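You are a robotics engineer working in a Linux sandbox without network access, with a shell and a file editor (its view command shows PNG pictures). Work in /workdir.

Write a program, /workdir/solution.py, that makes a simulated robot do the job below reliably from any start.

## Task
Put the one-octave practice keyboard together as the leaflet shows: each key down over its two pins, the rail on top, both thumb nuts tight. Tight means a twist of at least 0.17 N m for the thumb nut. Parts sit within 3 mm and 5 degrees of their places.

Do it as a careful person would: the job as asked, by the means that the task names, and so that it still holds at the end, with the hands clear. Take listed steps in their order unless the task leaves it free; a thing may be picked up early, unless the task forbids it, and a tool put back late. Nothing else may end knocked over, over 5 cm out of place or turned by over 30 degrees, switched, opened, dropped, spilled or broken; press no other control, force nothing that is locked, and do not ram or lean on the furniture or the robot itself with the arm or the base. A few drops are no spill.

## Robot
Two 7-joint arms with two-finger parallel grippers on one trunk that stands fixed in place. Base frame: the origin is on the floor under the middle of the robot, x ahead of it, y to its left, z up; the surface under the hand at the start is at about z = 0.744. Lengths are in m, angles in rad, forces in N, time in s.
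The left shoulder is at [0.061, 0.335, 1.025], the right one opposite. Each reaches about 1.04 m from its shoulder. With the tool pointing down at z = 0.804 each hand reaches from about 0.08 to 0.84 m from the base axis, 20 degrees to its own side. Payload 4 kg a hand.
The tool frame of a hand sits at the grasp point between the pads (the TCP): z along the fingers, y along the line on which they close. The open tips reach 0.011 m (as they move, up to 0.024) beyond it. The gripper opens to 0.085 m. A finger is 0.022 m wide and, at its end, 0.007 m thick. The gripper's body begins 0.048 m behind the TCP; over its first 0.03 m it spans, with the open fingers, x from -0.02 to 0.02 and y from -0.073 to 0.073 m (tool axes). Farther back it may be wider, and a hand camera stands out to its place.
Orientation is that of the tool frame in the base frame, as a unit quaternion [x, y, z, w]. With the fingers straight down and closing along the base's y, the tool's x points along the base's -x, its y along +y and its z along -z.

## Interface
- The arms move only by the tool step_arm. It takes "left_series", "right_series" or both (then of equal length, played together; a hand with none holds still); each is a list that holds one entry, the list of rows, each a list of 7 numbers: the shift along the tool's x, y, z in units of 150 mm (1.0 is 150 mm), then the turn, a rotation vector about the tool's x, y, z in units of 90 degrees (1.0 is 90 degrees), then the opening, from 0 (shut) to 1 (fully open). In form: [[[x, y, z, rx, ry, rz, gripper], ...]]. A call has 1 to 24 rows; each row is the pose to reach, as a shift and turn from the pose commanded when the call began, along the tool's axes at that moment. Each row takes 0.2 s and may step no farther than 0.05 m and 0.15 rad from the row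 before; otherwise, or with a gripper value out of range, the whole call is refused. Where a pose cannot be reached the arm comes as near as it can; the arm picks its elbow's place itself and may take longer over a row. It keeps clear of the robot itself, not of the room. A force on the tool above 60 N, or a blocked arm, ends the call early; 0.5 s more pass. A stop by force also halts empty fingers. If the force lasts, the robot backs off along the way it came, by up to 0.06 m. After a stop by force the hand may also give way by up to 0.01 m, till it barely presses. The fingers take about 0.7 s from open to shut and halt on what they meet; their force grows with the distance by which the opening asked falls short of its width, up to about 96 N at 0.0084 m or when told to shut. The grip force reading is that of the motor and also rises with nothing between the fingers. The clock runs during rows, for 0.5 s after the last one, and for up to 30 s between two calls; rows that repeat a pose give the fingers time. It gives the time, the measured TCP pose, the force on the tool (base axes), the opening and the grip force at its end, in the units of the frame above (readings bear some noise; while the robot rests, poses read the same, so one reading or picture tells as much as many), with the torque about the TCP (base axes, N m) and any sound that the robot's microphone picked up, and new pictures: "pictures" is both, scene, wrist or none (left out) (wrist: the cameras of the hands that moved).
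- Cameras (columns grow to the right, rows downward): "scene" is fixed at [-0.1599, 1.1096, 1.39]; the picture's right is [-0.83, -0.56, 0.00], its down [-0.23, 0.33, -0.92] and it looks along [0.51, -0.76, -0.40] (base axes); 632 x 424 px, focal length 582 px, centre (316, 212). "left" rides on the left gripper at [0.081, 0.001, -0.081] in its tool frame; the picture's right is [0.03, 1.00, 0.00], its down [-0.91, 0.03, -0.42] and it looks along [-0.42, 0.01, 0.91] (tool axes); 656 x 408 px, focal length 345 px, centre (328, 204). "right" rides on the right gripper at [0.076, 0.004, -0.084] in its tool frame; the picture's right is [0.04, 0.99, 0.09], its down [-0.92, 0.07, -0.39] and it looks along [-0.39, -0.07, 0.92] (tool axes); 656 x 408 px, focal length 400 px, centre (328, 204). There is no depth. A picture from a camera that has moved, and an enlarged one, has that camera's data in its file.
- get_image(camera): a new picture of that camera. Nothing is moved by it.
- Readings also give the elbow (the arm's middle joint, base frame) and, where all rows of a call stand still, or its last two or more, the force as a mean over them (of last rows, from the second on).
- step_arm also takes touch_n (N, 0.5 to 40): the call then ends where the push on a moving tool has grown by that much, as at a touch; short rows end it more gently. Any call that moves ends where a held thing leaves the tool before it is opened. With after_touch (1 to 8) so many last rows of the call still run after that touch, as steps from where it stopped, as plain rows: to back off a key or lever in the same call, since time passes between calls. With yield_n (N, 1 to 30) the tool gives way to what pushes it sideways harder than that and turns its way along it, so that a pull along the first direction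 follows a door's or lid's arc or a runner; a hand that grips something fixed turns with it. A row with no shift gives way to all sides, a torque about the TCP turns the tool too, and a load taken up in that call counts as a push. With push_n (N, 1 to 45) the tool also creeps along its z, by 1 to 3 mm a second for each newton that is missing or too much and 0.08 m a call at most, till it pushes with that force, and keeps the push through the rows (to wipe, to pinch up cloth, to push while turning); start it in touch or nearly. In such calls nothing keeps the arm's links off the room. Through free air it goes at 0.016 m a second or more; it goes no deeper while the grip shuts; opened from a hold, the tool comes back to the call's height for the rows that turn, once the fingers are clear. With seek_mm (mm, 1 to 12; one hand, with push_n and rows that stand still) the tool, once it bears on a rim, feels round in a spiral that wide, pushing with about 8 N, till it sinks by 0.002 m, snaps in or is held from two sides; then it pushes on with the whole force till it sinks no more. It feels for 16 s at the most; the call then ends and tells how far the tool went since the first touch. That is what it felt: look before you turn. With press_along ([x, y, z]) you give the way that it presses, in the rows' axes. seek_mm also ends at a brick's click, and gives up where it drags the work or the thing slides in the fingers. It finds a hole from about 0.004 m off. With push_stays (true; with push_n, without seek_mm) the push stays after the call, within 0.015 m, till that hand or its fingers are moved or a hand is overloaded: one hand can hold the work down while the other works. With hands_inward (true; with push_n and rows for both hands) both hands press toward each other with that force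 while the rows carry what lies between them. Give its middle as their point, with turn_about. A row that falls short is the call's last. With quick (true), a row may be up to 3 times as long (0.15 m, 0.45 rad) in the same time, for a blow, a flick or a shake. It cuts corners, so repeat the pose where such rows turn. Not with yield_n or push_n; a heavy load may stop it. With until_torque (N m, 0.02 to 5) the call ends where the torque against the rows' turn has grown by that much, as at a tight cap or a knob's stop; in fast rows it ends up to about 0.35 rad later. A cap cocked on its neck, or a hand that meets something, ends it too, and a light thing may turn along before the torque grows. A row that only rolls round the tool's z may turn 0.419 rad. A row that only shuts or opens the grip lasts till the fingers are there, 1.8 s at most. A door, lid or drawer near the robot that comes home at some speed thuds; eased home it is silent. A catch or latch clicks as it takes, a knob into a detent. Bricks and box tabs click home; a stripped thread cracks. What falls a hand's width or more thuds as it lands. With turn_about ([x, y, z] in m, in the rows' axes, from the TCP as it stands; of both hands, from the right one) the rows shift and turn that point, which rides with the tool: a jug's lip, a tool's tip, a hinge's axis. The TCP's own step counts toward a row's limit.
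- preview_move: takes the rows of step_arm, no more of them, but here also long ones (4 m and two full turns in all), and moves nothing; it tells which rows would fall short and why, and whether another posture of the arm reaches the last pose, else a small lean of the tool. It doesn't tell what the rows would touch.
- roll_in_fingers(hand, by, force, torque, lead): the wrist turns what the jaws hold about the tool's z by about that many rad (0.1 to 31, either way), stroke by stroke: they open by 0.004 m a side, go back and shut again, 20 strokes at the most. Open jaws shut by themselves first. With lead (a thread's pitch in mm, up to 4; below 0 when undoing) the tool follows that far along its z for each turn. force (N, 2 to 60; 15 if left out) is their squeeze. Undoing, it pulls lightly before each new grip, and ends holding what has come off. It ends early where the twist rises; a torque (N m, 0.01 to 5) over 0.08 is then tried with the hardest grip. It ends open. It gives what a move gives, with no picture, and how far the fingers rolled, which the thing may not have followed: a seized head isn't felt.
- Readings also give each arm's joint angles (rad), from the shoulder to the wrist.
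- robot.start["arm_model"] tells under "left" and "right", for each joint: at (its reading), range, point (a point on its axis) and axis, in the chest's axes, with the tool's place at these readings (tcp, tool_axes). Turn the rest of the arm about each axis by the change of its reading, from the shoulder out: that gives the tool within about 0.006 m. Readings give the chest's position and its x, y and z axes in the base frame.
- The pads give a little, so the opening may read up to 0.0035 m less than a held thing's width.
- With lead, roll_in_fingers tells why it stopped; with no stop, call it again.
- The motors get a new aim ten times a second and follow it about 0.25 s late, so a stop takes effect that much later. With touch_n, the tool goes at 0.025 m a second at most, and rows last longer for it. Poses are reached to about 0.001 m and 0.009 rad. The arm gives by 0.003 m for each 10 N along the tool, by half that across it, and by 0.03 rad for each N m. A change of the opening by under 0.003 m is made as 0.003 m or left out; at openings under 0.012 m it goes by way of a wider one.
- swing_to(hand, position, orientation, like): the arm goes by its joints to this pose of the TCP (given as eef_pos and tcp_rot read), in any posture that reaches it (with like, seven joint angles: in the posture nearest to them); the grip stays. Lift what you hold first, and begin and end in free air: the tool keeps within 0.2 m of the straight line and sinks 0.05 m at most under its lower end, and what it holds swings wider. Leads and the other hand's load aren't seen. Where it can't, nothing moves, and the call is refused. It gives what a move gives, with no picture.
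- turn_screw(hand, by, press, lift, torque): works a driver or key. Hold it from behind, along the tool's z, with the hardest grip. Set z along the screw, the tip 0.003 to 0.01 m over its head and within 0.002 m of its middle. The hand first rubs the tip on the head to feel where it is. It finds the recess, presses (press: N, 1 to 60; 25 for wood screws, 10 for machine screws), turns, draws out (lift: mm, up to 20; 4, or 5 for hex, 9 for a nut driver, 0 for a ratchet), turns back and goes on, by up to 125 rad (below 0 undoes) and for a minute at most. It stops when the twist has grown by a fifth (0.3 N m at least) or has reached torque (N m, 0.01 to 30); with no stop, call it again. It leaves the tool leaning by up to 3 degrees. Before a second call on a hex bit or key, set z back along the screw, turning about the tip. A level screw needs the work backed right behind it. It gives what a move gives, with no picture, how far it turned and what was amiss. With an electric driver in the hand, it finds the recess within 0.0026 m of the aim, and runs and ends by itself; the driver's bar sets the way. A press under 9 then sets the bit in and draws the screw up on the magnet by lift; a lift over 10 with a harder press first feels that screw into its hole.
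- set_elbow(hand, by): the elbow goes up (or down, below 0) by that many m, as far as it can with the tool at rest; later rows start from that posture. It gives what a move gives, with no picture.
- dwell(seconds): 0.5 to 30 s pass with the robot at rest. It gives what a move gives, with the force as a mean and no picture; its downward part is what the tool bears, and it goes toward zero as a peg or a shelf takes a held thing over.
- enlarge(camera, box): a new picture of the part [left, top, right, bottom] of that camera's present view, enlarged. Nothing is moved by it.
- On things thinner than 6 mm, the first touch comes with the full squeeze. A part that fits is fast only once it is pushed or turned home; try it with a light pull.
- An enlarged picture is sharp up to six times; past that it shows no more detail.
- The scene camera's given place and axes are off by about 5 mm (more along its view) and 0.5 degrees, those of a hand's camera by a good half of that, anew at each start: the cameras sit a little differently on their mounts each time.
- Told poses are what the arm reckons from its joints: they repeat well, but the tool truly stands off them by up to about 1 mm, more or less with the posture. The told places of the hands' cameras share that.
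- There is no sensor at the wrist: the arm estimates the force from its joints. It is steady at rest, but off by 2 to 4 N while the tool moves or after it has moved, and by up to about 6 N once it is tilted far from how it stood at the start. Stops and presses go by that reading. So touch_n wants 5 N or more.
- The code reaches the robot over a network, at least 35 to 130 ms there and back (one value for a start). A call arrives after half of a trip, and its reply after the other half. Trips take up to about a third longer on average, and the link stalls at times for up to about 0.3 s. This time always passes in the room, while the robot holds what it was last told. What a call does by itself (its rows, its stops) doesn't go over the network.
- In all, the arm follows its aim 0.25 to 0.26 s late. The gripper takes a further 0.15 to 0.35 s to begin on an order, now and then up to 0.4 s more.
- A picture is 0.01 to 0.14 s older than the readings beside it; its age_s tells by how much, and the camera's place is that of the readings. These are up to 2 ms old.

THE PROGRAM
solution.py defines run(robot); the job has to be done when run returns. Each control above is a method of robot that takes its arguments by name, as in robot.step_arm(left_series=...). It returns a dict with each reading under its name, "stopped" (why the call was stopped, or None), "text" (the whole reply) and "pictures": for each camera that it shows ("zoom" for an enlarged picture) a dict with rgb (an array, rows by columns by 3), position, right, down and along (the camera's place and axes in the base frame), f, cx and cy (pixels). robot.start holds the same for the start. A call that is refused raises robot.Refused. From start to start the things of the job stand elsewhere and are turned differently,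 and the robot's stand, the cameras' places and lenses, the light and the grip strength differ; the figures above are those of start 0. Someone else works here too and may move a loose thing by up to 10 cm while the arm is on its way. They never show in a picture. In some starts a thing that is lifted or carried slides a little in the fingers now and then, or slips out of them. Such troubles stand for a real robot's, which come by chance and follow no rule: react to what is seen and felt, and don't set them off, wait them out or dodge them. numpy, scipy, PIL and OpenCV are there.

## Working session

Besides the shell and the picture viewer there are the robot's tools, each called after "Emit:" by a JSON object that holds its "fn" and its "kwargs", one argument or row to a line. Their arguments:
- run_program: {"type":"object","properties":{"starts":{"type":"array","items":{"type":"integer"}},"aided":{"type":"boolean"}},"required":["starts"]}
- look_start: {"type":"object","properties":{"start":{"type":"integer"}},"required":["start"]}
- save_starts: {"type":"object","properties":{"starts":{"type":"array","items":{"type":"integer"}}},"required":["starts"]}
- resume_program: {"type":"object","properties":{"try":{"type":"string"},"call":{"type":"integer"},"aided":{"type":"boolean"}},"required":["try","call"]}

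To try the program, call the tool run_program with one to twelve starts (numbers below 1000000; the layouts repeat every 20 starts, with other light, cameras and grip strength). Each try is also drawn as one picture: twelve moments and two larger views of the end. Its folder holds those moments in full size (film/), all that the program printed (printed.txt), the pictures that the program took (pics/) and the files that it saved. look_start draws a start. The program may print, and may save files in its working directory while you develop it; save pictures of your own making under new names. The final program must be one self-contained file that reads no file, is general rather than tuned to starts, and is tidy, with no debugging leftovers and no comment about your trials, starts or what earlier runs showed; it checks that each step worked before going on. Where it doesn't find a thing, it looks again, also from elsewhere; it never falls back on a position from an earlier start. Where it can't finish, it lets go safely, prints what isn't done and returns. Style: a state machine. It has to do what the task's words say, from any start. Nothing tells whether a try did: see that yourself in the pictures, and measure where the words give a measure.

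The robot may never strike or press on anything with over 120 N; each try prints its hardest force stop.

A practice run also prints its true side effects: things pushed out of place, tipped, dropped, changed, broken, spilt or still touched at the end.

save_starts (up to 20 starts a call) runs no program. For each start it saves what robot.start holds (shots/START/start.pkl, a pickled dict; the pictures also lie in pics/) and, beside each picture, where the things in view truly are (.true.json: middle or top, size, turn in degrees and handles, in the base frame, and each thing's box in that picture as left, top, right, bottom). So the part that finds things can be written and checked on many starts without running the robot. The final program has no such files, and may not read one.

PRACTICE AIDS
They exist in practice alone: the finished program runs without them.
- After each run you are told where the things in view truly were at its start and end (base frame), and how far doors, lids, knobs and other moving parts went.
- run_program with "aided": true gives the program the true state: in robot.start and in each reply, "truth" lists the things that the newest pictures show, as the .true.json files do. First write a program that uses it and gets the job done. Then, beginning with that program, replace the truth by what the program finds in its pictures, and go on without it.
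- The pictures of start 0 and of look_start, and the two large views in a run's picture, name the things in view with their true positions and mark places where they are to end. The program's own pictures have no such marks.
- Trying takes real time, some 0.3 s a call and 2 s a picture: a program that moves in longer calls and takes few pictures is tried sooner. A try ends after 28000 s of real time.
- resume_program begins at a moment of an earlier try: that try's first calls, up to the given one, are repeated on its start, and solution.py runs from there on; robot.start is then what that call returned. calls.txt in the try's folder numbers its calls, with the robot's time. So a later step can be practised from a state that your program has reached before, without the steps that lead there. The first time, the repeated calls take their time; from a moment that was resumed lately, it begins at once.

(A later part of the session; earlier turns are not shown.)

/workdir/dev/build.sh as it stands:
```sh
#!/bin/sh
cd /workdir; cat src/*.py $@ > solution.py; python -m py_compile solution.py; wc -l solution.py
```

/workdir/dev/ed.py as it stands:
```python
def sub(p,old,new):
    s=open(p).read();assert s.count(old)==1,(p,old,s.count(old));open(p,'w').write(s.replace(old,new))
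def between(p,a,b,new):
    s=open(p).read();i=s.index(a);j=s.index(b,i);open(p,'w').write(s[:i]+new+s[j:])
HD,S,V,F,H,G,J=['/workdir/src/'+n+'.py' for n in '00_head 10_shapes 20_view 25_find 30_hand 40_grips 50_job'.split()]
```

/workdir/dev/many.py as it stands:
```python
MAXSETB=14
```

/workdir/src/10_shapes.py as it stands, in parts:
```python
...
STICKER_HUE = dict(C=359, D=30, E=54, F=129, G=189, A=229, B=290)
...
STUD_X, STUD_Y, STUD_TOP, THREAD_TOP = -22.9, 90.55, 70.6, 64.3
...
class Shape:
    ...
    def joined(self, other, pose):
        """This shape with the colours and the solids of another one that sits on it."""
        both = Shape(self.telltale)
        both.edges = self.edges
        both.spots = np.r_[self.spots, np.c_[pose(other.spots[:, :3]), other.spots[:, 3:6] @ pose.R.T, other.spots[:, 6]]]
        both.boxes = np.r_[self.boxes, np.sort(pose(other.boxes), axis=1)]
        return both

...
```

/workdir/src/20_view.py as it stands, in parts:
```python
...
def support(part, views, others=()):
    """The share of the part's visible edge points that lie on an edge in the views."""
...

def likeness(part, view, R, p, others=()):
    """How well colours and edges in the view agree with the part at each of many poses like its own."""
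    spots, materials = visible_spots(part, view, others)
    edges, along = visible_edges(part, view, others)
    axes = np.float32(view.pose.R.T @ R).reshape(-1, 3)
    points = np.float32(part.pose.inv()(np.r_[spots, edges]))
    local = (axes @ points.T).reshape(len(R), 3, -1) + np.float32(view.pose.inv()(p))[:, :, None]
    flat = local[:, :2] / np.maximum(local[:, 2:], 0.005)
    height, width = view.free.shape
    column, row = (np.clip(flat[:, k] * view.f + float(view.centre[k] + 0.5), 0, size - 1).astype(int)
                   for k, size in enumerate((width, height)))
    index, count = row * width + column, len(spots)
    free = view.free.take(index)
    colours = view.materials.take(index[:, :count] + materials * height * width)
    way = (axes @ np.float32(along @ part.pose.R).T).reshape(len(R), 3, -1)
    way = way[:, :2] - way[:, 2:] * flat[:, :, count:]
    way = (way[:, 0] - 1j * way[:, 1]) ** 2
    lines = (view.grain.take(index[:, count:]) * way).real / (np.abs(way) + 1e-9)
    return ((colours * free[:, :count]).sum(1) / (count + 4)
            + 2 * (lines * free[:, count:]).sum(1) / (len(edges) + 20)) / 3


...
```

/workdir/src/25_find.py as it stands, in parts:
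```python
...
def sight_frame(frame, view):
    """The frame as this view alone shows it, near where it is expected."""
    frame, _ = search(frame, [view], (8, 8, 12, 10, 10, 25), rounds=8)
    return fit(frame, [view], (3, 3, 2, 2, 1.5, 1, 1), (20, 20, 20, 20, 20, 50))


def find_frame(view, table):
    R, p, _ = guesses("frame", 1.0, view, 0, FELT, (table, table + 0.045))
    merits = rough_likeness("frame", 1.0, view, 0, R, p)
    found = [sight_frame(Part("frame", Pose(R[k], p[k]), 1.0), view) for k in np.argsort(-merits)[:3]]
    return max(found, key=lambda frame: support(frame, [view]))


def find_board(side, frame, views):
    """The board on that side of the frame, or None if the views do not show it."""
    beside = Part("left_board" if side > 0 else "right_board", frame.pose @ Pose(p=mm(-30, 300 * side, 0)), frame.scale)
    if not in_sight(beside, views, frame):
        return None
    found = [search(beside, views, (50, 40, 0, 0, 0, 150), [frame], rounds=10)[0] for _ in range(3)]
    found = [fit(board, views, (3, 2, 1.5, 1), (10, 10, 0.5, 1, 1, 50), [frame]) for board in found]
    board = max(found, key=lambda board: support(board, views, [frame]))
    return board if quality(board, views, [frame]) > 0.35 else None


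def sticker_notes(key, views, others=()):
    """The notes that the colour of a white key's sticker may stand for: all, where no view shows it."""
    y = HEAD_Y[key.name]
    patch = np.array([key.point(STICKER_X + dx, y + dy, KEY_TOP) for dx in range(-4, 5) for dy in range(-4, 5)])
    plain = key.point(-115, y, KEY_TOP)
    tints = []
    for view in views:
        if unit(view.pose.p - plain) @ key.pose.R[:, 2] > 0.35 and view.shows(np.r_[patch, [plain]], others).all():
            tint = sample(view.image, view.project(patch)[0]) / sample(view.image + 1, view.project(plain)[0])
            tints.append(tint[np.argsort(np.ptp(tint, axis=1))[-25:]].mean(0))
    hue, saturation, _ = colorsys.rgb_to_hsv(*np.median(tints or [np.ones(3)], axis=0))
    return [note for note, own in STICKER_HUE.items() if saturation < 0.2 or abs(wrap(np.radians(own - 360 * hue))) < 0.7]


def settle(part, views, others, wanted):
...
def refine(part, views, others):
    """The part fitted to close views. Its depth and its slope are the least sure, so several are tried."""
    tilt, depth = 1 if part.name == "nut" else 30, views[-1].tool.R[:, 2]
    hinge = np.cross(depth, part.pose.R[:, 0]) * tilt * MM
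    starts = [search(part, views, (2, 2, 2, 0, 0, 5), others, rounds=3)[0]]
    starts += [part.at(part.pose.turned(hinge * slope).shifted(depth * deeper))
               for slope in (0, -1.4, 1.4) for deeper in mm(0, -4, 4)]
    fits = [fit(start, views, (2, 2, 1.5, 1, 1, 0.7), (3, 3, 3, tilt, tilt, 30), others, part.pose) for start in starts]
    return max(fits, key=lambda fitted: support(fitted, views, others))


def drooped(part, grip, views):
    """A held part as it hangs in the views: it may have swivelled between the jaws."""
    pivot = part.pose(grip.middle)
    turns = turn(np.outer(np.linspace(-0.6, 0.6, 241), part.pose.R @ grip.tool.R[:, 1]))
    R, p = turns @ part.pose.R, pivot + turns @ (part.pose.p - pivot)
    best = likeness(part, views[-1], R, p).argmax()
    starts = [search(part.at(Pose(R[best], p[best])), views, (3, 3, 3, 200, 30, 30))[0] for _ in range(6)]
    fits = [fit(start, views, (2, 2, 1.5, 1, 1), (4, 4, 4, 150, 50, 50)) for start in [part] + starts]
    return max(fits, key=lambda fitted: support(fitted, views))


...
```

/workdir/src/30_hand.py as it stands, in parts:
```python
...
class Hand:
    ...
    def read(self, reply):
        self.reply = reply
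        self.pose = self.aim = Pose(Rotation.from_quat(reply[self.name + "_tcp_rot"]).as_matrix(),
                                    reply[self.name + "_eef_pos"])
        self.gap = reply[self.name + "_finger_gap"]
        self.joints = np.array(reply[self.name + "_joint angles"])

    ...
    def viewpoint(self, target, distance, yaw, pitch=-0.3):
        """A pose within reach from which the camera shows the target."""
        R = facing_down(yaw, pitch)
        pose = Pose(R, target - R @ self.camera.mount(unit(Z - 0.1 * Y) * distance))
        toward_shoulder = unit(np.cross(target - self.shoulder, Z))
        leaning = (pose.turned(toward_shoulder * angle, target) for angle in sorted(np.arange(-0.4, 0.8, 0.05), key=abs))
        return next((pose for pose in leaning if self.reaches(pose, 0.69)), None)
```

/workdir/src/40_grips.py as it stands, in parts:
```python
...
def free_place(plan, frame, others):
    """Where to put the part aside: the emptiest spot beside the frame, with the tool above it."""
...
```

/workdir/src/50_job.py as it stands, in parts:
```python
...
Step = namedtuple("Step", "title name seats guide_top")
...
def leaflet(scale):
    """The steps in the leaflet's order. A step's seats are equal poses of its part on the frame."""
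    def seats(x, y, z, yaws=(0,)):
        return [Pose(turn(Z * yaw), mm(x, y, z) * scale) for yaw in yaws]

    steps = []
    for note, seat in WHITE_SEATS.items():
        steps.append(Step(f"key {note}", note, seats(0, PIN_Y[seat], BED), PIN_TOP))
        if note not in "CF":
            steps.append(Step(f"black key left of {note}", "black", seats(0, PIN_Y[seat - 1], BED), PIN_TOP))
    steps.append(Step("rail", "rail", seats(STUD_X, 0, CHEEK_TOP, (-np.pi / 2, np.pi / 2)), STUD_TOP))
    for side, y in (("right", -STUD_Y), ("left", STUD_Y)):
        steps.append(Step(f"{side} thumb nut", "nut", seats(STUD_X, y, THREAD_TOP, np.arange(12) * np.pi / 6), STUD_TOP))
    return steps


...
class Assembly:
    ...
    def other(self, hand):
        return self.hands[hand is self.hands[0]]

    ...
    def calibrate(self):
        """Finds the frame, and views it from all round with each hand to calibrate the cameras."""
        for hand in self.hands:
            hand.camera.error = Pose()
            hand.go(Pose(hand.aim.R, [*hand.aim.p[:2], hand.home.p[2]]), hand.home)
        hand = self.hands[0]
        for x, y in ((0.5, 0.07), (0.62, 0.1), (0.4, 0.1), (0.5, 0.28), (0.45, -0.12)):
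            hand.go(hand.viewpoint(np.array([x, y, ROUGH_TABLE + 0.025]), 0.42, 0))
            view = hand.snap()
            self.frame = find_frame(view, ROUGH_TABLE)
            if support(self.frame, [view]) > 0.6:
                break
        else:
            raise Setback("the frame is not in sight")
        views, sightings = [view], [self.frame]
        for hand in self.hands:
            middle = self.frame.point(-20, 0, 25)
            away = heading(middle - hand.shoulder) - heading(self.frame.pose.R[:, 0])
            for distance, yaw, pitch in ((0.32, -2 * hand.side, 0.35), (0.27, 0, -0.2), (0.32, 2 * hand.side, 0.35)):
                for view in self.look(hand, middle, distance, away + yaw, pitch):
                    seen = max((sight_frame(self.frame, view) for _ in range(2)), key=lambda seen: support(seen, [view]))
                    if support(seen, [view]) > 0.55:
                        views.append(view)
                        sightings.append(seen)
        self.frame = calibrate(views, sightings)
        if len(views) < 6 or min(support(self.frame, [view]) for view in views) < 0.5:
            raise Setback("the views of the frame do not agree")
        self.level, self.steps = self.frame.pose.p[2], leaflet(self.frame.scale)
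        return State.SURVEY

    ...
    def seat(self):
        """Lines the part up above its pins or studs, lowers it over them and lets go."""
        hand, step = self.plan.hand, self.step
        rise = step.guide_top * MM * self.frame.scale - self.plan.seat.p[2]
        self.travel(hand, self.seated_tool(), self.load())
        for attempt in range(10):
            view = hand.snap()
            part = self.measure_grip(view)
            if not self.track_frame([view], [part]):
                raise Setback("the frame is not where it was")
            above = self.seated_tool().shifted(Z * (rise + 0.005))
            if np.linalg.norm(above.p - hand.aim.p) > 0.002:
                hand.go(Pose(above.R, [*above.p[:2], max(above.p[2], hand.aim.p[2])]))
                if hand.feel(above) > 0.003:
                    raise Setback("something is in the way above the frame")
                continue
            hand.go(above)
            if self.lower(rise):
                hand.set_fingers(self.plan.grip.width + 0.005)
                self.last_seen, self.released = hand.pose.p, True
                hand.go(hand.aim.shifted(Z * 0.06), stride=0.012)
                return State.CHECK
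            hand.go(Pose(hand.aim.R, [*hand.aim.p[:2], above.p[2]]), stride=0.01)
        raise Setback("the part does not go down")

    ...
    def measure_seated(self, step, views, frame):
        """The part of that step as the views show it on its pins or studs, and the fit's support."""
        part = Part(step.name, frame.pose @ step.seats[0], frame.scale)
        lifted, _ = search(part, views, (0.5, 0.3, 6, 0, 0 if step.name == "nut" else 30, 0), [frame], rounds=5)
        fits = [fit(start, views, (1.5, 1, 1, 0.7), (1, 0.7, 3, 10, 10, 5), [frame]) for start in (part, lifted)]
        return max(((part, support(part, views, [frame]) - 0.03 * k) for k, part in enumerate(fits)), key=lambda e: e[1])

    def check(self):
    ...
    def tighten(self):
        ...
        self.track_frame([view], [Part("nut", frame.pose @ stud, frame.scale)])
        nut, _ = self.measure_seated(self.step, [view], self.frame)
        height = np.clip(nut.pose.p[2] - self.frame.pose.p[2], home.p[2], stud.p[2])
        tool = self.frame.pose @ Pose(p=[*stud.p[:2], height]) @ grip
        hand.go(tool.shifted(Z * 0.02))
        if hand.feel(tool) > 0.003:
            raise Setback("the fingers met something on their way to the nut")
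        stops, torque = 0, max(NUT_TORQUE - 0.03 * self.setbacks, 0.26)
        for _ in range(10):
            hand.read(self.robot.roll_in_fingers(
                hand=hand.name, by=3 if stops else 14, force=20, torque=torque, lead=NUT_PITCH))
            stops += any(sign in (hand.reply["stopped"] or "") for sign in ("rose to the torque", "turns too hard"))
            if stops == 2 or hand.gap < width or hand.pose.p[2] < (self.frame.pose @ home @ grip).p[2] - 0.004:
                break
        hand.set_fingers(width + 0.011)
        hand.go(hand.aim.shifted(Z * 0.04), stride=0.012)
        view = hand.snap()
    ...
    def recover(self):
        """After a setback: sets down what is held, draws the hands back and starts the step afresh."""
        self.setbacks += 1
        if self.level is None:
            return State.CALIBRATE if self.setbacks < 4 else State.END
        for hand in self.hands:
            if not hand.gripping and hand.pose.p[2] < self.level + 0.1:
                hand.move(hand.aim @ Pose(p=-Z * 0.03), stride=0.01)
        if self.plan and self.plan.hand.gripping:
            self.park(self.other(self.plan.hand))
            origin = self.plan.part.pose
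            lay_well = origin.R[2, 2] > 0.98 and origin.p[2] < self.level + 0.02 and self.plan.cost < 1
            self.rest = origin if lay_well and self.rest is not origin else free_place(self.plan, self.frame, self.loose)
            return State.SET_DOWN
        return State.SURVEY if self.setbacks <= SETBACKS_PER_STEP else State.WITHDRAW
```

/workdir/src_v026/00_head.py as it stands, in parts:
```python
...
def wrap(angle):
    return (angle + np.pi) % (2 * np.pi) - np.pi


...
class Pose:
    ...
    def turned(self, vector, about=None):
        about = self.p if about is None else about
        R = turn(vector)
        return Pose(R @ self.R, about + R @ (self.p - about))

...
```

```bash
cd /workdir && python - <<'E'
exec(open('/workdir/dev/ed.py').read())
sub(S,"""        both.spots = np.r_[self.spots, np.c_[pose(other.spots[:, :3]), other.spots[:, 3:6] @ pose.R.T, other.spots[:, 6]]]
""","""        spots, faces, materials = np.split(other.spots, [3, 6], axis=1)
        both.spots = np.r_[self.spots, np.c_[pose(spots), faces @ pose.R.T, materials]]
""")
sub(F,"""    return [note for note, own in STICKER_HUE.items() if saturation < 0.2 or abs(wrap(np.radians(own - 360 * hue))) < 0.7]
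""","""    return [note for note, own in STICKER_HUE.items()
            if saturation < 0.2 or abs(wrap(np.radians(own - 360 * hue))) < 0.7]
""")
sub(H,"""        leaning = (pose.turned(toward_shoulder * angle, target) for angle in sorted(np.arange(-0.4, 0.8, 0.05), key=abs))
""","""        angles = sorted(np.arange(-0.4, 0.8, 0.05), key=abs)
        leaning = (pose.turned(toward_shoulder * angle, target) for angle in angles)
""")
sub(J,"""        steps.append(Step(f"{side} thumb nut", "nut", seats(STUD_X, y, THREAD_TOP, np.arange(12) * np.pi / 6), STUD_TOP))
""","""        on_stud = seats(STUD_X, y, THREAD_TOP, np.arange(12) * np.pi / 6)
        steps.append(Step(f"{side} thumb nut", "nut", on_stud, STUD_TOP))
""")
sub(J,"""                    seen = max((sight_frame(self.frame, view) for _ in range(2)), key=lambda seen: support(seen, [view]))
""","""                    seen = best_supported([sight_frame(self.frame, view) for _ in range(2)], [view])
""")
sub(V,"def likeness(",'''def best_supported(parts, views, others=()):
    return max(parts, key=lambda part: support(part, views, others))


def likeness(''')
sub(F,"return max(found, key=lambda frame: support(frame, [view]))","return best_supported(found, [view])")
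sub(F,"board = max(found, key=lambda board: support(board, views, [frame]))","board = best_supported(found, views, [frame])")
sub(F,"return max(fits, key=lambda fitted: support(fitted, views, others))","return best_supported(fits, views, others)")
sub(F,"return max(fits, key=lambda fitted: support(fitted, views))","return best_supported(fits, views)")
sub(J,"""        return max(((part, support(part, views, [frame]) - 0.03 * k) for k, part in enumerate(fits)), key=lambda e: e[1])
""","""        values = [support(fits[0], views, [frame]), support(fits[1], views, [frame]) - 0.03]
        return fits[np.argmax(values)], max(values)
""")
sub(J,"""            self.rest = origin if lay_well and self.rest is not origin else free_place(self.plan, self.frame, self.loose)
""","""            goes_back = lay_well and self.rest is not origin
            self.rest = origin if goes_back else free_place(self.plan, self.frame, self.loose)
""")
sub(J,"for attempt in range(10):","for _ in range(10):")
E
dev/build.sh dev/debug.py dev/many.py; awk 'length>120{print FILENAME":"FNR}' src/*.py; rm -rf src_v032; cp -r src src_v032; df -h /workdir | tail -1; uptime
```

```text
1851 solution.py
/dev/vda        252G   11G   72G  13% /
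 15:40:02 up 19:10,  0 users,  load average: 0.18, 0.13, 0.05
```

Emit:
{"fn": "run_program", "kwargs": {
  "starts": [304,307,308,310,311,316,317,319,306,312,313,314]
}}

```text
start 304: the program ran to its end; ended at 1237 s after 470 calls; force stops 0; side effects: none; picture: runs/032_start304/film.png
truly, at the start (base frame, m): keyboard frame middle [0.482, 0.016, 0.768], turned -96.0 degrees; white key middle [0.509, 0.274, 0.76], turned -97.0 degrees; white key middle [0.502, 0.446, 0.76], turned 87.0 degrees; white key middle [0.459, 0.152, 0.745], turned -96.0 degrees; white key middle [0.508, 0.358, 0.76], turned -96.0 degrees; white key middle [0.495, 0.227, 0.76], turned -96.0 degrees; white key middle [0.513, 0.401, 0.76], turned -96.0 degrees; white key middle [0.492, 0.323, 0.76], turned 84.0 degrees; black key middle [0.465, -0.361, 0.761], turned 100.0 degrees; black key middle [0.477, -0.181, 0.761], turned 91.0 degrees; black key middle [0.405, -0.23, 0.76], turned 89.0 degrees; black key middle [0.47, -0.267, 0.761], turned 85.0 degrees; black key middle [0.473, -0.32, 0.761], turned 92.0 degrees; key rail middle [0.409, -0.136, 0.755], turned -169.0 degrees; thumb nut middle [0.664, -0.364, 0.74], turned 77.0 degrees; thumb nut middle [0.57, -0.399, 0.747], turned 175.0 degrees
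truly, at the end (base frame, m): keyboard frame middle [0.482, 0.016, 0.768], turned -96.0 degrees; white key middle [0.493, 0.082, 0.77], turned -96.0 degrees; white key middle [0.49, 0.06, 0.77], turned -96.0 degrees; white key middle [0.489, 0.038, 0.77], turned -96.0 degrees; white key middle [0.486, 0.016, 0.77], turned -96.0 degrees; white key middle [0.484, -0.007, 0.77], turned -96.0 degrees; white key middle [0.482, -0.029, 0.77], turned -96.0 degrees; white key middle [0.479, -0.051, 0.77], turned -96.0 degrees; black key middle [0.507, 0.006, 0.771], turned -96.0 degrees; black key middle [0.504, -0.02, 0.771], turned -96.0 degrees; black key middle [0.502, -0.045, 0.771], turned -96.0 degrees; black key middle [0.511, 0.044, 0.771], turned -96.0 degrees; black key middle [0.514, 0.071, 0.771], turned -96.0 degrees; key rail middle [0.48, 0.016, 0.783], turned -96.0 degrees; thumb nut middle [0.489, 0.105, 0.799], turned -73.0 degrees; thumb nut middle [0.471, -0.073, 0.799], turned 38.0 degrees
DONE 15 pics 114 real 4230 cpu 216

start 307: the program ran to its end; ended at 1459 s after 542 calls; force stops 0; side effects: none; picture: runs/032_start307/film.png
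truly, at the start (base frame, m): keyboard frame middle [0.531, 0.087, 0.769], turned -94.0 degrees; white key middle [0.587, 0.577, 0.746], turned 93.0 degrees; white key middle [0.552, 0.282, 0.761], turned -103.0 degrees; white key middle [0.564, 0.363, 0.761], turned 81.0 degrees; white key middle [0.58, 0.455, 0.761], turned 78.0 degrees; white key middle [0.557, 0.319, 0.761], turned -102.0 degrees; white key middle [0.543, 0.233, 0.761], turned 73.0 degrees; white key middle [0.571, 0.406, 0.761], turned 84.0 degrees; black key middle [0.508, -0.082, 0.762], turned -102.0 degrees; black key middle [0.502, -0.134, 0.762], turned 80.0 degrees; black key middle [0.475, -0.167, 0.762], turned 84.0 degrees; black key middle [0.468, -0.202, 0.762], turned 80.0 degrees; black key middle [0.443, -0.284, 0.762], turned 69.0 degrees; key rail middle [0.474, -0.246, 0.757], turned 168.0 degrees; thumb nut middle [0.431, -0.39, 0.741], turned -150.0 degrees; black key board middle [0.46, -0.203, 0.741], turned -102.0 degrees
truly, at the end (base frame, m): keyboard frame middle [0.532, 0.088, 0.769], turned -94.0 degrees; white key middle [0.541, 0.155, 0.771], turned -94.0 degrees; white key middle [0.539, 0.133, 0.771], turned -94.0 degrees; white key middle [0.537, 0.11, 0.771], turned -94.0 degrees; white key middle [0.535, 0.088, 0.771], turned -94.0 degrees; white key middle [0.534, 0.066, 0.771], turned -94.0 degrees; white key middle [0.532, 0.043, 0.771], turned -94.0 degrees; white key middle [0.532, 0.021, 0.771], turned -94.0 degrees; black key middle [0.561, 0.118, 0.772], turned -94.0 degrees; black key middle [0.562, 0.144, 0.772], turned -94.0 degrees; black key middle [0.554, 0.028, 0.772], turned -94.0 degrees; black key middle [0.557, 0.078, 0.772], turned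 -94.0 degrees; black key middle [0.556, 0.053, 0.772], turned -94.0 degrees; key rail middle [0.529, 0.088, 0.784], turned 86.0 degrees; thumb nut middle [0.536, 0.178, 0.8], turned -108.0 degrees; orange t-shirt middle [0.487, -0.591, 0.769], its own corners (two of the hem, then the upper outer ends) [[0.441, -0.588, 0.737], [0.48, -0.602, 0.735], [0.519, -0.67, 0.735], [0.486, -0.487, 0.735]], the middle of its top edge [0.542, -0.587, 0.74], 20% lying open
right thumb nut, MAKE_ROOM: there is no way to grip the part
DONE 15 pics 144 real 4944 cpu 188

start 308: the program ran to its end; ended at 1320 s after 468 calls; force stops 0; side effects: none; picture: runs/032_start308/film.png
truly, at the start (base frame, m): keyboard frame middle [0.523, 0.002, 0.773], turned -74.0 degrees; white key middle [0.481, 0.293, 0.765], turned 96.0 degrees; white key middle [0.452, 0.463, 0.765], turned -83.0 degrees; white key middle [0.466, 0.382, 0.765], turned 102.0 degrees; white key middle [0.502, 0.209, 0.765], turned -78.0 degrees; white key middle [0.477, 0.333, 0.765], turned -81.0 degrees; white key middle [0.506, 0.246, 0.765], turned -78.0 degrees; white key middle [0.468, 0.433, 0.765], turned -78.0 degrees; black key middle [0.605, -0.155, 0.766], turned -72.0 degrees; black key middle [0.598, -0.192, 0.766], turned 105.0 degrees; black key middle [0.609, -0.234, 0.766], turned -73.0 degrees; black key middle [0.609, -0.283, 0.766], turned -82.0 degrees; black key middle [0.636, -0.329, 0.766], turned -84.0 degrees; key rail middle [0.61, -0.379, 0.761], turned -168.0 degrees; thumb nut middle [0.707, -0.467, 0.744], turned 29.0 degrees; thumb nut middle [0.636, -0.428, 0.752], turned 79.0 degrees
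truly, at the end (base frame, m): keyboard frame middle [0.523, 0.002, 0.773], turned -74.0 degrees; white key middle [0.508, 0.069, 0.775], turned -74.0 degrees; white key middle [0.514, 0.047, 0.775], turned -74.0 degrees; white key middle [0.521, 0.025, 0.775], turned -74.0 degrees; white key middle [0.527, 0.003, 0.775], turned -74.0 degrees; white key middle [0.533, -0.019, 0.775], turned -74.0 degrees; white key middle [0.539, -0.042, 0.775], turned -74.0 degrees; white key middle [0.546, -0.064, 0.775], turned -74.0 degrees; black key middle [0.551, 0.001, 0.776], turned -74.0 degrees; black key middle [0.565, -0.05, 0.776], turned -74.0 degrees; black key middle [0.541, 0.04, 0.776], turned -74.0 degrees; black key middle [0.533, 0.067, 0.776], turned -74.0 degrees; black key middle [0.559, -0.024, 0.776], turned -74.0 degrees; key rail middle [0.521, 0.0, 0.789], turned 106.0 degrees; thumb nut middle [0.496, 0.09, 0.805], turned 13.0 degrees; thumb nut middle [0.546, -0.088, 0.805], turned 64.0 degrees
DONE 15 pics 110 real 4468 cpu 103

start 310: the program ran to its end; ended at 1390 s after 526 calls; force stops 0; side effects: none; picture: runs/032_start310/film.png
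truly, at the start (base frame, m): keyboard frame middle [0.452, 0.147, 0.777], turned -84.0 degrees; white key middle [0.421, 0.588, 0.753], turned -84.0 degrees; white key middle [0.41, 0.412, 0.769], turned 98.0 degrees; white key middle [0.4, 0.283, 0.769], turned -84.0 degrees; white key middle [0.38, 0.469, 0.769], turned 96.0 degrees; white key middle [0.395, 0.332, 0.769], turned 96.0 degrees; white key middle [0.391, 0.371, 0.769], turned -84.0 degrees; black key middle [0.522, -0.04, 0.77], turned -84.0 degrees; black key middle [0.527, -0.252, 0.77], turned 93.0 degrees; black key middle [0.52, -0.115, 0.77], turned 94.0 degrees; black key middle [0.524, -0.181, 0.77], turned 94.0 degrees; black key middle [0.542, -0.221, 0.77], turned 93.0 degrees; key rail middle [0.502, -0.08, 0.765], turned -180.0 degrees; thumb nut middle [0.681, -0.17, 0.748], turned -100.0 degrees; thumb nut middle [0.615, -0.293, 0.756], turned -60.0 degrees; black key board middle [0.513, -0.172, 0.749], turned -84.0 degrees
truly, at the end (base frame, m): keyboard frame middle [0.452, 0.147, 0.777], turned -84.0 degrees; white key middle [0.449, 0.215, 0.779], turned -84.0 degrees; white key middle [0.452, 0.193, 0.779], turned -84.0 degrees; white key middle [0.454, 0.17, 0.779], turned -84.0 degrees; white key middle [0.457, 0.148, 0.779], turned -84.0 degrees; white key middle [0.459, 0.125, 0.779], turned -84.0 degrees; white key middle [0.462, 0.102, 0.779], turned -84.0 degrees; white key middle [0.464, 0.08, 0.779], turned -84.0 degrees; black key middle [0.473, 0.208, 0.78], turned -84.0 degrees; black key middle [0.479, 0.142, 0.78], turned -84.0 degrees; black key middle [0.483, 0.116, 0.78], turned -84.0 degrees; black key middle [0.485, 0.09, 0.78], turned -84.0 degrees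; black key middle [0.476, 0.181, 0.78], turned -84.0 degrees; key rail middle [0.451, 0.147, 0.792], turned 96.0 degrees; thumb nut middle [0.44, 0.237, 0.808], turned 51.0 degrees; thumb nut middle [0.46, 0.056, 0.808], turned 86.0 degrees
right thumb nut, TAKE: the part is no longer where it was
DONE 15 pics 126 real 4858 cpu 182

start 311: the program ran to its end; ended at 1268 s after 473 calls; force stops 0; side effects: none; picture: runs/032_start311/film.png
truly, at the start (base frame, m): keyboard frame middle [0.413, 0.108, 0.769], turned -87.0 degrees; white key middle [0.404, 0.487, 0.761], turned 96.0 degrees; white key middle [0.398, 0.35, 0.761], turned 93.0 degrees; white key middle [0.391, 0.526, 0.761], turned 96.0 degrees; white key middle [0.394, 0.314, 0.761], turned -87.0 degrees; white key middle [0.386, 0.426, 0.761], turned -86.0 degrees; white key middle [0.414, 0.388, 0.761], turned 96.0 degrees; white key middle [0.407, 0.255, 0.761], turned 91.0 degrees; black key middle [0.432, -0.073, 0.762], turned -87.0 degrees; black key middle [0.424, -0.116, 0.762], turned 93.0 degrees; black key middle [0.42, -0.16, 0.762], turned -90.0 degrees; black key middle [0.448, -0.191, 0.762], turned 92.0 degrees; black key middle [0.444, -0.233, 0.762], turned -93.0 degrees; key rail middle [0.412, -0.284, 0.757], turned 2.0 degrees; thumb nut middle [0.439, -0.434, 0.74], turned -56.0 degrees; thumb nut middle [0.528, -0.321, 0.747], turned 50.0 degrees
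truly, at the end (base frame, m): keyboard frame middle [0.413, 0.108, 0.769], turned -87.0 degrees; white key middle [0.413, 0.178, 0.771], turned -87.0 degrees; white key middle [0.414, 0.154, 0.771], turned -87.0 degrees; white key middle [0.416, 0.132, 0.771], turned -87.0 degrees; white key middle [0.416, 0.108, 0.771], turned -87.0 degrees; white key middle [0.418, 0.085, 0.771], turned -87.0 degrees; white key middle [0.419, 0.061, 0.771], turned -87.0 degrees; white key middle [0.42, 0.039, 0.771], turned -87.0 degrees; black key middle [0.442, 0.074, 0.772], turned -87.0 degrees; black key middle [0.438, 0.142, 0.772], turned -87.0 degrees; black key middle [0.442, 0.048, 0.772], turned -87.0 degrees; black key middle [0.44, 0.101, 0.772], turned -87.0 degrees; black key middle [0.437, 0.17, 0.772], turned -87.0 degrees; key rail middle [0.411, 0.107, 0.784], turned -87.0 degrees; thumb nut middle [0.406, 0.201, 0.801], turned -140.0 degrees; orange t-shirt middle [0.525, -0.567, 0.767], its own corners (two of the hem, then the upper outer ends) [[0.479, -0.574, 0.735], [0.52, -0.579, 0.733], [0.573, -0.637, 0.733], [0.5, -0.466, 0.733]], the middle of its top edge [0.577, -0.551, 0.739], 20% lying open
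key D, TAKE: the part slipped out of the fingers
DONE 15 pics 112 real 4664 cpu 97

start 316: the program ran to its end; ended at 1307 s after 479 calls; force stops 0; side effects: none; picture: runs/032_start316/film.png
truly, at the start (base frame, m): keyboard frame middle [0.443, 0.074, 0.779], turned -80.0 degrees; white key middle [0.335, 0.595, 0.761], turned -165.0 degrees; white key middle [0.419, 0.314, 0.772], turned -84.0 degrees; white key middle [0.417, 0.224, 0.772], turned -85.0 degrees; white key middle [0.425, 0.273, 0.772], turned 91.0 degrees; white key middle [0.381, 0.451, 0.772], turned 105.0 degrees; white key middle [0.395, 0.349, 0.772], turned 100.0 degrees; white key middle [0.402, 0.407, 0.772], turned -82.0 degrees; black key middle [0.493, -0.106, 0.773], turned 95.0 degrees; black key middle [0.514, -0.152, 0.773], turned 97.0 degrees; black key middle [0.505, -0.202, 0.773], turned 103.0 degrees; black key middle [0.524, -0.237, 0.773], turned 97.0 degrees; black key middle [0.514, -0.275, 0.773], turned 94.0 degrees; key rail middle [0.495, -0.344, 0.768], turned -175.0 degrees; thumb nut middle [0.643, -0.312, 0.758], turned -80.0 degrees; thumb nut middle [0.55, -0.376, 0.758], turned -55.0 degrees
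truly, at the end (base frame, m): keyboard frame middle [0.443, 0.074, 0.779], turned -80.0 degrees; white key middle [0.435, 0.142, 0.781], turned -80.0 degrees; white key middle [0.439, 0.12, 0.781], turned -80.0 degrees; white key middle [0.443, 0.097, 0.781], turned -80.0 degrees; white key middle [0.448, 0.075, 0.781], turned -80.0 degrees; white key middle [0.451, 0.053, 0.781], turned -80.0 degrees; white key middle [0.456, 0.03, 0.781], turned -80.0 degrees; white key middle [0.46, 0.007, 0.781], turned -80.0 degrees; black key middle [0.476, 0.045, 0.782], turned -79.0 degrees; black key middle [0.459, 0.138, 0.782], turned -80.0 degrees; black key middle [0.472, 0.071, 0.782], turned -80.0 degrees; black key middle [0.464, 0.111, 0.782], turned -80.0 degrees; black key middle [0.48, 0.02, 0.782], turned -80.0 degrees; key rail middle [0.442, 0.074, 0.795], turned 100.0 degrees; thumb nut middle [0.425, 0.164, 0.811], turned -110.0 degrees; thumb nut middle [0.458, -0.017, 0.811], turned -81.0 degrees
DONE 15 pics 115 real 4898 cpu 233

start 317: the program ran to its end; ended at 1162 s after 453 calls; force stops 0; side effects: none; picture: runs/032_start317/film.png
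truly, at the start (base frame, m): keyboard frame middle [0.53, 0.067, 0.781], turned -97.0 degrees; white key middle [0.634, 0.499, 0.773], turned -104.0 degrees; white key middle [0.567, 0.366, 0.773], turned -101.0 degrees; white key middle [0.558, 0.321, 0.773], turned 79.0 degrees; white key middle [0.553, 0.218, 0.77], turned -91.0 degrees; white key middle [0.55, 0.283, 0.773], turned 79.0 degrees; white key middle [0.577, 0.414, 0.773], turned -101.0 degrees; white key middle [0.586, 0.472, 0.773], turned -106.0 degrees; black key middle [0.564, -0.076, 0.758], turned -99.0 degrees; black key middle [0.487, -0.14, 0.774], turned 86.0 degrees; black key middle [0.462, -0.188, 0.774], turned 72.0 degrees; black key middle [0.458, -0.238, 0.774], turned 79.0 degrees; black key middle [0.441, -0.283, 0.774], turned 74.0 degrees; key rail middle [0.402, -0.332, 0.769], turned 162.0 degrees; thumb nut middle [0.505, -0.449, 0.751], turned 114.0 degrees; thumb nut middle [0.48, -0.391, 0.759], turned -16.0 degrees
truly, at the end (base frame, m): keyboard frame middle [0.53, 0.066, 0.781], turned -97.0 degrees; white key middle [0.543, 0.135, 0.783], turned -97.0 degrees; white key middle [0.54, 0.112, 0.783], turned -97.0 degrees; white key middle [0.537, 0.089, 0.783], turned -97.0 degrees; white key middle [0.535, 0.065, 0.783], turned -97.0 degrees; black key middle [0.55, 0.001, 0.784], turned -97.0 degrees; black key middle [0.566, 0.123, 0.784], turned -97.0 degrees; black key middle [0.556, 0.055, 0.784], turned -97.0 degrees; black key middle [0.562, 0.096, 0.784], turned -97.0 degrees; key rail middle [0.528, 0.066, 0.797], turned 83.0 degrees; thumb nut middle [0.539, 0.16, 0.813], turned -37.0 degrees; orange t-shirt middle [0.467, -0.61, 0.779], its own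 corners (two of the hem, then the upper outer ends) [[0.421, -0.607, 0.747], [0.46, -0.621, 0.745], [0.499, -0.689, 0.745], [0.466, -0.506, 0.745]], the middle of its top edge [0.522, -0.606, 0.751], 20% lying open; white key board middle [0.567, 0.366, 0.752], turned -101.0 degrees
DONE 15 pics 109 real 3607 cpu 100

start 319: the program ran to its end; ended at 1331 s after 484 calls; force stops 0; side effects: none; picture: runs/032_start319/film.png
truly, at the start (base frame, m): keyboard frame middle [0.459, -0.062, 0.768], turned -93.0 degrees; white key middle [0.471, 0.251, 0.76], turned -95.0 degrees; white key middle [0.453, 0.149, 0.76], turned -101.0 degrees; white key middle [0.453, 0.116, 0.76], turned -98.0 degrees; white key middle [0.477, 0.297, 0.76], turned -98.0 degrees; white key middle [0.465, 0.206, 0.76], turned 82.0 degrees; white key middle [0.483, 0.342, 0.76], turned -98.0 degrees; white key middle [0.566, 0.381, 0.76], turned -109.0 degrees; black key middle [0.453, -0.215, 0.761], turned -94.0 degrees; black key middle [0.459, -0.26, 0.761], turned 90.0 degrees; black key middle [0.428, -0.3, 0.761], turned 80.0 degrees; black key middle [0.439, -0.35, 0.761], turned 88.0 degrees; black key middle [0.453, -0.384, 0.761], turned 91.0 degrees; key rail middle [0.422, -0.427, 0.756], turned 178.0 degrees; thumb nut middle [0.325, -0.547, 0.739], turned -103.0 degrees; thumb nut middle [0.533, -0.475, 0.746], turned -4.0 degrees
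truly, at the end (base frame, m): keyboard frame middle [0.459, -0.062, 0.768], turned -93.0 degrees; white key middle [0.468, 0.007, 0.77], turned -93.0 degrees; white key middle [0.465, -0.015, 0.77], turned -93.0 degrees; white key middle [0.464, -0.039, 0.77], turned -93.0 degrees; white key middle [0.464, -0.062, 0.77], turned -93.0 degrees; white key middle [0.462, -0.085, 0.77], turned -93.0 degrees; white key middle [0.461, -0.109, 0.77], turned -93.0 degrees; white key middle [0.459, -0.132, 0.77], turned -93.0 degrees; black key middle [0.485, -0.072, 0.771], turned -93.0 degrees; black key middle [0.488, -0.031, 0.771], turned -93.0 degrees; black key middle [0.489, -0.003, 0.771], turned -93.0 degrees; black key middle [0.483, -0.125, 0.771], turned -93.0 degrees; black key middle [0.485, -0.098, 0.771], turned -93.0 degrees; key rail middle [0.457, -0.061, 0.784], turned -93.0 degrees; thumb nut middle [0.462, 0.032, 0.8], turned -159.0 degrees; orange t-shirt middle [0.459, -0.726, 0.766], its own corners (two of the hem, then the upper outer ends) [[0.413, -0.725, 0.734], [0.452, -0.738, 0.732], [0.495, -0.804, 0.732], [0.453, -0.622, 0.732]], the middle of its top edge [0.514, -0.719, 0.738], 20% lying open
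left thumb nut, TAKE: the part slipped out of the fingers
DONE 15 pics 115 real 4528 cpu 91

start 306: the program ran to its end; ended at 1279 s after 476 calls; force stops 0; side effects: none; picture: runs/032_start306/film.png
truly, at the start (base frame, m): keyboard frame middle [0.465, 0.141, 0.771], turned -81.0 degrees; white key middle [0.373, 0.429, 0.763], turned 99.0 degrees; white key middle [0.357, 0.54, 0.763], turned 108.0 degrees; white key middle [0.392, 0.286, 0.763], turned -81.0 degrees; white key middle [0.378, 0.384, 0.763], turned -84.0 degrees; white key middle [0.355, 0.503, 0.763], turned 104.0 degrees; white key middle [0.368, 0.474, 0.763], turned 103.0 degrees; white key middle [0.384, 0.332, 0.763], turned -78.0 degrees; black key middle [0.487, -0.061, 0.764], turned -72.0 degrees; black key middle [0.473, -0.099, 0.764], turned 102.0 degrees; black key middle [0.488, -0.14, 0.764], turned 113.0 degrees; black key middle [0.517, -0.173, 0.764], turned 110.0 degrees; black key middle [0.525, -0.22, 0.764], turned 107.0 degrees; key rail middle [0.528, -0.266, 0.759], turned 18.0 degrees; thumb nut middle [0.693, -0.217, 0.743], turned -64.0 degrees; thumb nut middle [0.569, -0.34, 0.747], turned -162.0 degrees
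truly, at the end (base frame, m): keyboard frame middle [0.465, 0.14, 0.771], turned -81.0 degrees; white key middle [0.459, 0.206, 0.773], turned -81.0 degrees; white key middle [0.462, 0.185, 0.773], turned -81.0 degrees; white key middle [0.465, 0.163, 0.773], turned -81.0 degrees; white key middle [0.469, 0.141, 0.773], turned -81.0 degrees; white key middle [0.472, 0.119, 0.773], turned -81.0 degrees; white key middle [0.475, 0.098, 0.773], turned -81.0 degrees; white key middle [0.479, 0.076, 0.773], turned -81.0 degrees; black key middle [0.481, 0.201, 0.774], turned -81.0 degrees; black key middle [0.486, 0.175, 0.774], turned -81.0 degrees; black key middle [0.496, 0.112, 0.774], turned -81.0 degrees; black key middle [0.499, 0.087, 0.774], turned -81.0 degrees; black key middle [0.491, 0.137, 0.774], turned -81.0 degrees; key rail middle [0.463, 0.14, 0.786], turned 99.0 degrees; thumb nut middle [0.477, 0.053, 0.801], turned 64.0 degrees; thumb nut middle [0.449, 0.227, 0.801], turned 122.0 degrees
DONE 15 pics 113 real 4175 cpu 104

start 312: the program ran to its end; ended at 1349 s after 475 calls; force stops 0; side effects: none; picture: runs/032_start312/film.png
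truly, at the start (base frame, m): keyboard frame middle [0.511, 0.11, 0.777], turned -73.0 degrees; white key middle [0.385, 0.639, 0.753], turned -14.0 degrees; white key middle [0.428, 0.39, 0.77], turned 97.0 degrees; white key middle [0.515, 0.271, 0.77], turned 94.0 degrees; white key middle [0.436, 0.323, 0.77], turned -82.0 degrees; white key middle [0.425, 0.431, 0.77], turned -81.0 degrees; white key middle [0.437, 0.358, 0.77], turned -83.0 degrees; white key middle [0.405, 0.493, 0.77], turned 111.0 degrees; black key middle [0.554, -0.056, 0.768], turned -108.0 degrees; black key middle [0.65, -0.385, 0.756], turned 97.0 degrees; black key middle [0.572, -0.126, 0.771], turned 100.0 degrees; black key middle [0.583, -0.155, 0.771], turned 101.0 degrees; black key middle [0.596, -0.212, 0.771], turned 103.0 degrees; key rail middle [0.568, -0.258, 0.766], turned -176.0 degrees; thumb nut middle [0.526, -0.33, 0.757], turned -57.0 degrees; thumb nut middle [0.687, -0.332, 0.75], turned -72.0 degrees
truly, at the end (base frame, m): keyboard frame middle [0.509, 0.108, 0.777], turned -73.0 degrees; white key middle [0.494, 0.173, 0.779], turned -73.0 degrees; white key middle [0.5, 0.152, 0.779], turned -73.0 degrees; white key middle [0.506, 0.13, 0.779], turned -73.0 degrees; white key middle [0.513, 0.11, 0.779], turned -73.0 degrees; white key middle [0.52, 0.089, 0.779], turned -73.0 degrees; white key middle [0.526, 0.067, 0.779], turned -73.0 degrees; white key middle [0.533, 0.047, 0.779], turned -73.0 degrees; black key middle [0.544, 0.084, 0.78], turned -73.0 degrees; black key middle [0.551, 0.06, 0.78], turned -73.0 degrees; black key middle [0.517, 0.17, 0.78], turned -73.0 degrees; black key middle [0.537, 0.108, 0.78], turned -73.0 degrees;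 black key middle [0.526, 0.145, 0.78], turned -73.0 degrees; key rail middle [0.508, 0.108, 0.792], turned 107.0 degrees; thumb nut middle [0.534, 0.024, 0.808], turned -168.0 degrees; thumb nut middle [0.481, 0.192, 0.808], turned 178.0 degrees
DONE 15 pics 111 real 2642 cpu 106

start 313: the program ran to its end; ended at 1344 s after 498 calls; force stops 0; side effects: none; picture: runs/032_start313/film.png
truly, at the start (base frame, m): keyboard frame middle [0.567, 0.094, 0.787], turned -82.0 degrees; white key middle [0.507, 0.585, 0.765], turned 86.0 degrees; white key middle [0.488, 0.457, 0.779], turned 93.0 degrees; white key middle [0.507, 0.351, 0.779], turned 97.0 degrees; white key middle [0.486, 0.501, 0.779], turned 93.0 degrees; white key middle [0.499, 0.303, 0.779], turned 95.0 degrees; white key middle [0.491, 0.408, 0.779], turned 93.0 degrees; white key middle [0.499, 0.268, 0.779], turned -84.0 degrees; black key middle [0.568, -0.041, 0.78], turned 104.0 degrees; black key middle [0.583, -0.11, 0.78], turned 92.0 degrees; black key middle [0.591, -0.267, 0.78], turned 104.0 degrees; black key middle [0.593, -0.193, 0.78], turned 105.0 degrees; black key middle [0.572, -0.238, 0.78], turned 104.0 degrees; key rail middle [0.572, -0.141, 0.775], turned -179.0 degrees; thumb nut middle [0.46, -0.409, 0.757], turned 23.0 degrees; white key board middle [0.492, 0.404, 0.758], turned -87.0 degrees
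truly, at the end (base frame, m): keyboard frame middle [0.567, 0.094, 0.787], turned -82.0 degrees; white key middle [0.562, 0.164, 0.789], turned -82.0 degrees; white key middle [0.565, 0.14, 0.789], turned -82.0 degrees; white key middle [0.569, 0.117, 0.789], turned -82.0 degrees; white key middle [0.571, 0.094, 0.789], turned -82.0 degrees; white key middle [0.575, 0.072, 0.789], turned -82.0 degrees; white key middle [0.578, 0.048, 0.789], turned -82.0 degrees; white key middle [0.582, 0.025, 0.789], turned -82.0 degrees; black key middle [0.586, 0.158, 0.79], turned -82.0 degrees; black key middle [0.603, 0.037, 0.79], turned -82.0 degrees; black key middle [0.595, 0.089, 0.79], turned -82.0 degrees; black key middle [0.59, 0.129, 0.79], turned -82.0 degrees; black key middle [0.599, 0.063, 0.79], turned -82.0 degrees; key rail middle [0.565, 0.093, 0.802], turned 98.0 degrees; thumb nut middle [0.552, 0.186, 0.819], turned -7.0 degrees; white key board middle [0.492, 0.404, 0.758], turned -87.0 degrees
rail, TAKE: the part slipped out of the fingers
DONE 15 pics 116 real 2387 cpu 73

start 314: the program ran to its end; ended at 1725 s after 612 calls; force stops 0; side effects: none; picture: runs/032_start314/film.png
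truly, at the start (base frame, m): keyboard frame middle [0.54, 0.053, 0.774], turned -82.0 degrees; white key middle [0.45, 0.463, 0.767], turned -84.0 degrees; white key middle [0.5, 0.213, 0.764], turned 88.0 degrees; white key middle [0.486, 0.405, 0.767], turned 98.0 degrees; white key middle [0.488, 0.319, 0.767], turned 95.0 degrees; white key middle [0.482, 0.36, 0.767], turned -82.0 degrees; white key middle [0.501, 0.28, 0.767], turned 93.0 degrees; black key middle [0.597, -0.079, 0.768], turned 106.0 degrees; black key middle [0.622, -0.118, 0.768], turned 104.0 degrees; black key middle [0.598, -0.167, 0.768], turned -74.0 degrees; black key middle [0.621, -0.203, 0.768], turned 112.0 degrees; black key middle [0.628, -0.3, 0.768], turned -81.0 degrees; key rail middle [0.617, -0.267, 0.763], turned -172.0 degrees; thumb nut middle [0.678, -0.34, 0.754], turned 77.0 degrees; black key board middle [0.596, -0.223, 0.746], turned -78.0 degrees; white key board middle [0.482, 0.36, 0.746], turned -82.0 degrees
truly, at the end (base frame, m): keyboard frame middle [0.54, 0.053, 0.774], turned -82.0 degrees; white key middle [0.534, 0.121, 0.776], turned -82.0 degrees; white key middle [0.537, 0.099, 0.776], turned -82.0 degrees; white key middle [0.541, 0.076, 0.776], turned -82.0 degrees; white key middle [0.544, 0.053, 0.776], turned -82.0 degrees; white key middle [0.547, 0.031, 0.776], turned -82.0 degrees; white key middle [0.55, 0.009, 0.776], turned -82.0 degrees; black key middle [0.557, 0.115, 0.777], turned -82.0 degrees; black key middle [0.567, 0.048, 0.777], turned -82.0 degrees; black key middle [0.562, 0.088, 0.777], turned -82.0 degrees; black key middle [0.571, 0.023, 0.777], turned -82.0 degrees; black key middle [0.576, -0.003, 0.777], turned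 -82.0 degrees; key rail middle [0.539, 0.052, 0.79], turned 98.0 degrees; thumb nut middle [0.525, 0.143, 0.806], turned 13.0 degrees; white key board middle [0.482, 0.36, 0.746], turned -82.0 degrees; yellow napkin middle [0.631, 0.738, 0.754], its own corners [[0.509, 0.762, 0.743], [0.56, 0.682, 0.739], [0.704, 0.653, 0.742], [0.652, 0.8, 0.743]], 33% lying open
key D, SEAT: the part slipped out of the fingers
key G, TAKE: the part slipped out of the fingers
DONE 15 pics 153 real 4753 cpu 545
```

```bash
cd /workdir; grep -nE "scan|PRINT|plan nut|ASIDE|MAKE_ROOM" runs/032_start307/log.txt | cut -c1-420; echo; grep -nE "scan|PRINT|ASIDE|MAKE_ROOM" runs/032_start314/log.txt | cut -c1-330
```

```text
5:  30   81.6     scan pic 9 [0.55 0.29 0.73] new E(549 371 750 h171 t1 q0.84) A(528 240 749 h163 t0 q0.80) G(574 318 749 h-12 t1 q0.79) D(568 279 749 h-12 t0 q0.78) F(562 456 749 h168 t2 q0.85) C(570 573 734 h-177 t1 q0.89) B(555 414 749 h175 t1 q0.76) black(502 -82 747 h-11 t1 q0.89) nut(411 128 759 h-94 t78 q0.76) gone hints B(512 -58 781 h-15 t148 q0.56) black(460 -43 761 h-9 t141 q0.39) rail(611 423 739 h168 t74
6:  36  112.0     scan pic 12 [0.56 0.51 0.73] new B(556 413 750 h174 t0 q0.84) gone B(555 414 749 h175 t1 q0.76) hints rail(525 307 738 h-12 t64 q0.72) nut(814 707 778 h-178 t69 q0.52)
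9:  43  153.4     scan pic 15 [ 0.52 -0.11  0.73] new black(503 -80 749 h-12 t0 q0.85) black(508 -134 749 h170 t1 q0.91) black(481 -167 748 h174 t1 q0.84) black(475 -203 749 h171 t0 q0.87) black(449 -287 748 h159 t0 q0.87) rail(475 -246 748 h168 t0 q0.93) nut(432 -391 732 h0 t0 q0.90) gone black(502 -82 747 h-11 t1 q0.89) hints rail(511 162 794 h-3 t17 q0.43) nut(374 -453 729 h0 t0 q0.83) right_board(461 -203 733 h-1
219: 368  693.0 MAKE_ROOM right thumb nut
220: 368  693.0 PRINT right thumb nut, MAKE_ROOM: there is no way to grip the part
228: 382  734.5     scan pic 96 [0.4  0.13 0.76] new gone hints
231: 388  746.9     scan pic 99 [0.38 0.1  0.73] new gone hints
234: 394  757.4     scan pic 102 [0.53 0.09 0.73] new gone hints
237: 400  770.8     scan pic 105 [0.55 0.29 0.73] new gone hints nut(627 16 785 h173 t109 q0.61)
240: 407  788.8     scan pic 108 [0.63 0.02 0.78] new gone hints nut(425 116 787 h87 t142 q0.48)
243: 415  822.4     scan pic 111 [0.43 0.12 0.78] new gone hints nut(635 158 799 h-4 t98 q0.64)
248: 428  859.7     scan pic 114 [0.63 0.15 0.8 ] new gone hints
249: 434  872.0     scan pic 117 [0.4  0.39 0.73] new gone hints
252: 441  887.2     scan pic 120 [ 0.52 -0.11  0.73] new gone hints nut(639 134 801 h-3 t124 q0.67)
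255: 448  911.9     scan pic 123 [0.64 0.13 0.8 ] new gone hints
258: 454  929.0     scan pic 126 [0.68 0.08 0.73] new gone hints
259: 461  956.1     scan pic 129 [ 0.36 -0.2   0.73] new nut(376 -449 734 h0 t0 q0.90) gone hints
261: 461  956.1     plan nut(376 -449 734 h0 t0 q0.90) right cost 0.02 x 0 rot [0. 0. 0.] slant 0.00 open 34.2  
288: 500 1202.7     plan nut(432 -391 732 h0 t0 q0.90) right cost 0.45 x 0 rot [ 0.    0.   -0.15] slant 0.00 open 34.2  
315: 542 1458.8 PRINT DONE 15 pics 144 real 4944 cpu 188

5:  30   82.3     scan pic 9 [0.51 0.25 0.74] new B(484 284 755 h-177 t1 q0.86) G(471 315 755 h-175 t0 q0.90) A(499 360 755 h8 t0 q0.90) E(483 218 753 h178 t3 q0.87) D(467 465 755 h6 t0 q0.89) F(470 398 755 h-172 t0 q0.89) C(417 527 743 h-179 t22 q0.90) black(602 -79 755 h-164 t0 q0.90) gone hints black(531 -67 775 h17 t174 q0.4
6:  36  118.8     scan pic 12 [0.48 0.48 0.74] new gone hints black(600 418 814 h-83 t174 q0.45) rail(459 302 745 h4 t74 q0.83) nut(656 779 795 h-90 t103 q0.58)
9:  43  161.3     scan pic 15 [ 0.57 -0.15  0.74] new black(592 -169 756 h16 t0 q0.88) black(627 -116 756 h-166 t0 q0.87) black(626 -201 755 h-158 t1 q0.83) black(622 -302 755 h10 t2 q0.82) rail(616 -266 756 h8 t0 q0.83) nut(678 -340 747 h0 t0 q0.87) gone hints right_board(596 -223 740 h12 t0 q0.00)
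10:  49  197.9     scan pic 18 [ 0.6  -0.37  0.74] new black(602 -77 756 h-164 t1 q0.89) gone black(602 -79 755 h-164 t0 q0.90) hints nut(526 -766 755 h-167 t127 q0.51)
15:  62  252.0     scan pic 21 [ 0.4  -0.14  0.76] new gone hints
16:  69  293.2     scan pic 24 [0.65 0.78 0.79] new gone hints nut(629 694 766 h-73 t92 q0.53)
17:  75  331.4     scan pic 27 [0.62 0.69 0.77] new gone hints nut(636 706 753 h24 t28 q0.53)
18:  81  368.8     scan pic 30 [0.64 0.7  0.76] new gone hints nut(564 689 747 h-17 t85 q0.58)
21:  88  411.2     scan pic 33 [0.54 0.05 0.74] new gone hints nut(416 -201 797 h101 t109 q0.61)
22:  95  455.4     scan pic 36 [ 0.84 -0.31  0.74] new nut(883 -324 740 h0 t0 q0.88) gone hints
47: 132  521.6 PRINT key D, SEAT: the part slipped out of the fingers
53: 138  529.3     scan pic 47 [0.54 0.29 0.87] new A(498 374 755 h9 t0 q0.88) D(500 337 755 h5 t0 q0.88) gone A(499 360 755 h8 t0 q0.90) hints
55: 138  529.3 MAKE_ROOM key D
56: 138  529.3     plan ASIDE A(498 374 755 h9 t0 q0.88) left cost 0.06 x -62 rot [0. 0. 0.] slant 0.00 open 23.1 [0.48 0.51 0.76]
66: 162  575.3     scan pic 52 [0.41 0.5  0.79] new A(466 548 765 h9 t179 q0.95) gone hints
68: 162  575.3 MAKE_ROOM key D
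72: 178  623.0     scan pic 55 [0.44 0.33 0.76] new D(424 328 756 h6 t4 q0.88) gone hints
160: 312  842.4 PRINT key G, TAKE: the part slipped out of the fingers
164: 320  856.5     scan pic 90 [0.44 0.31 0.84] new B(484 282 755 h-176 t0 q0.90) G(469 315 761 h-176 t89 q0.85) gone B(484 284 755 h-177 t1 q0.86) hints
342: 612 1725.3 PRINT DONE 15 pics 153 real 4753 cpu 545
```

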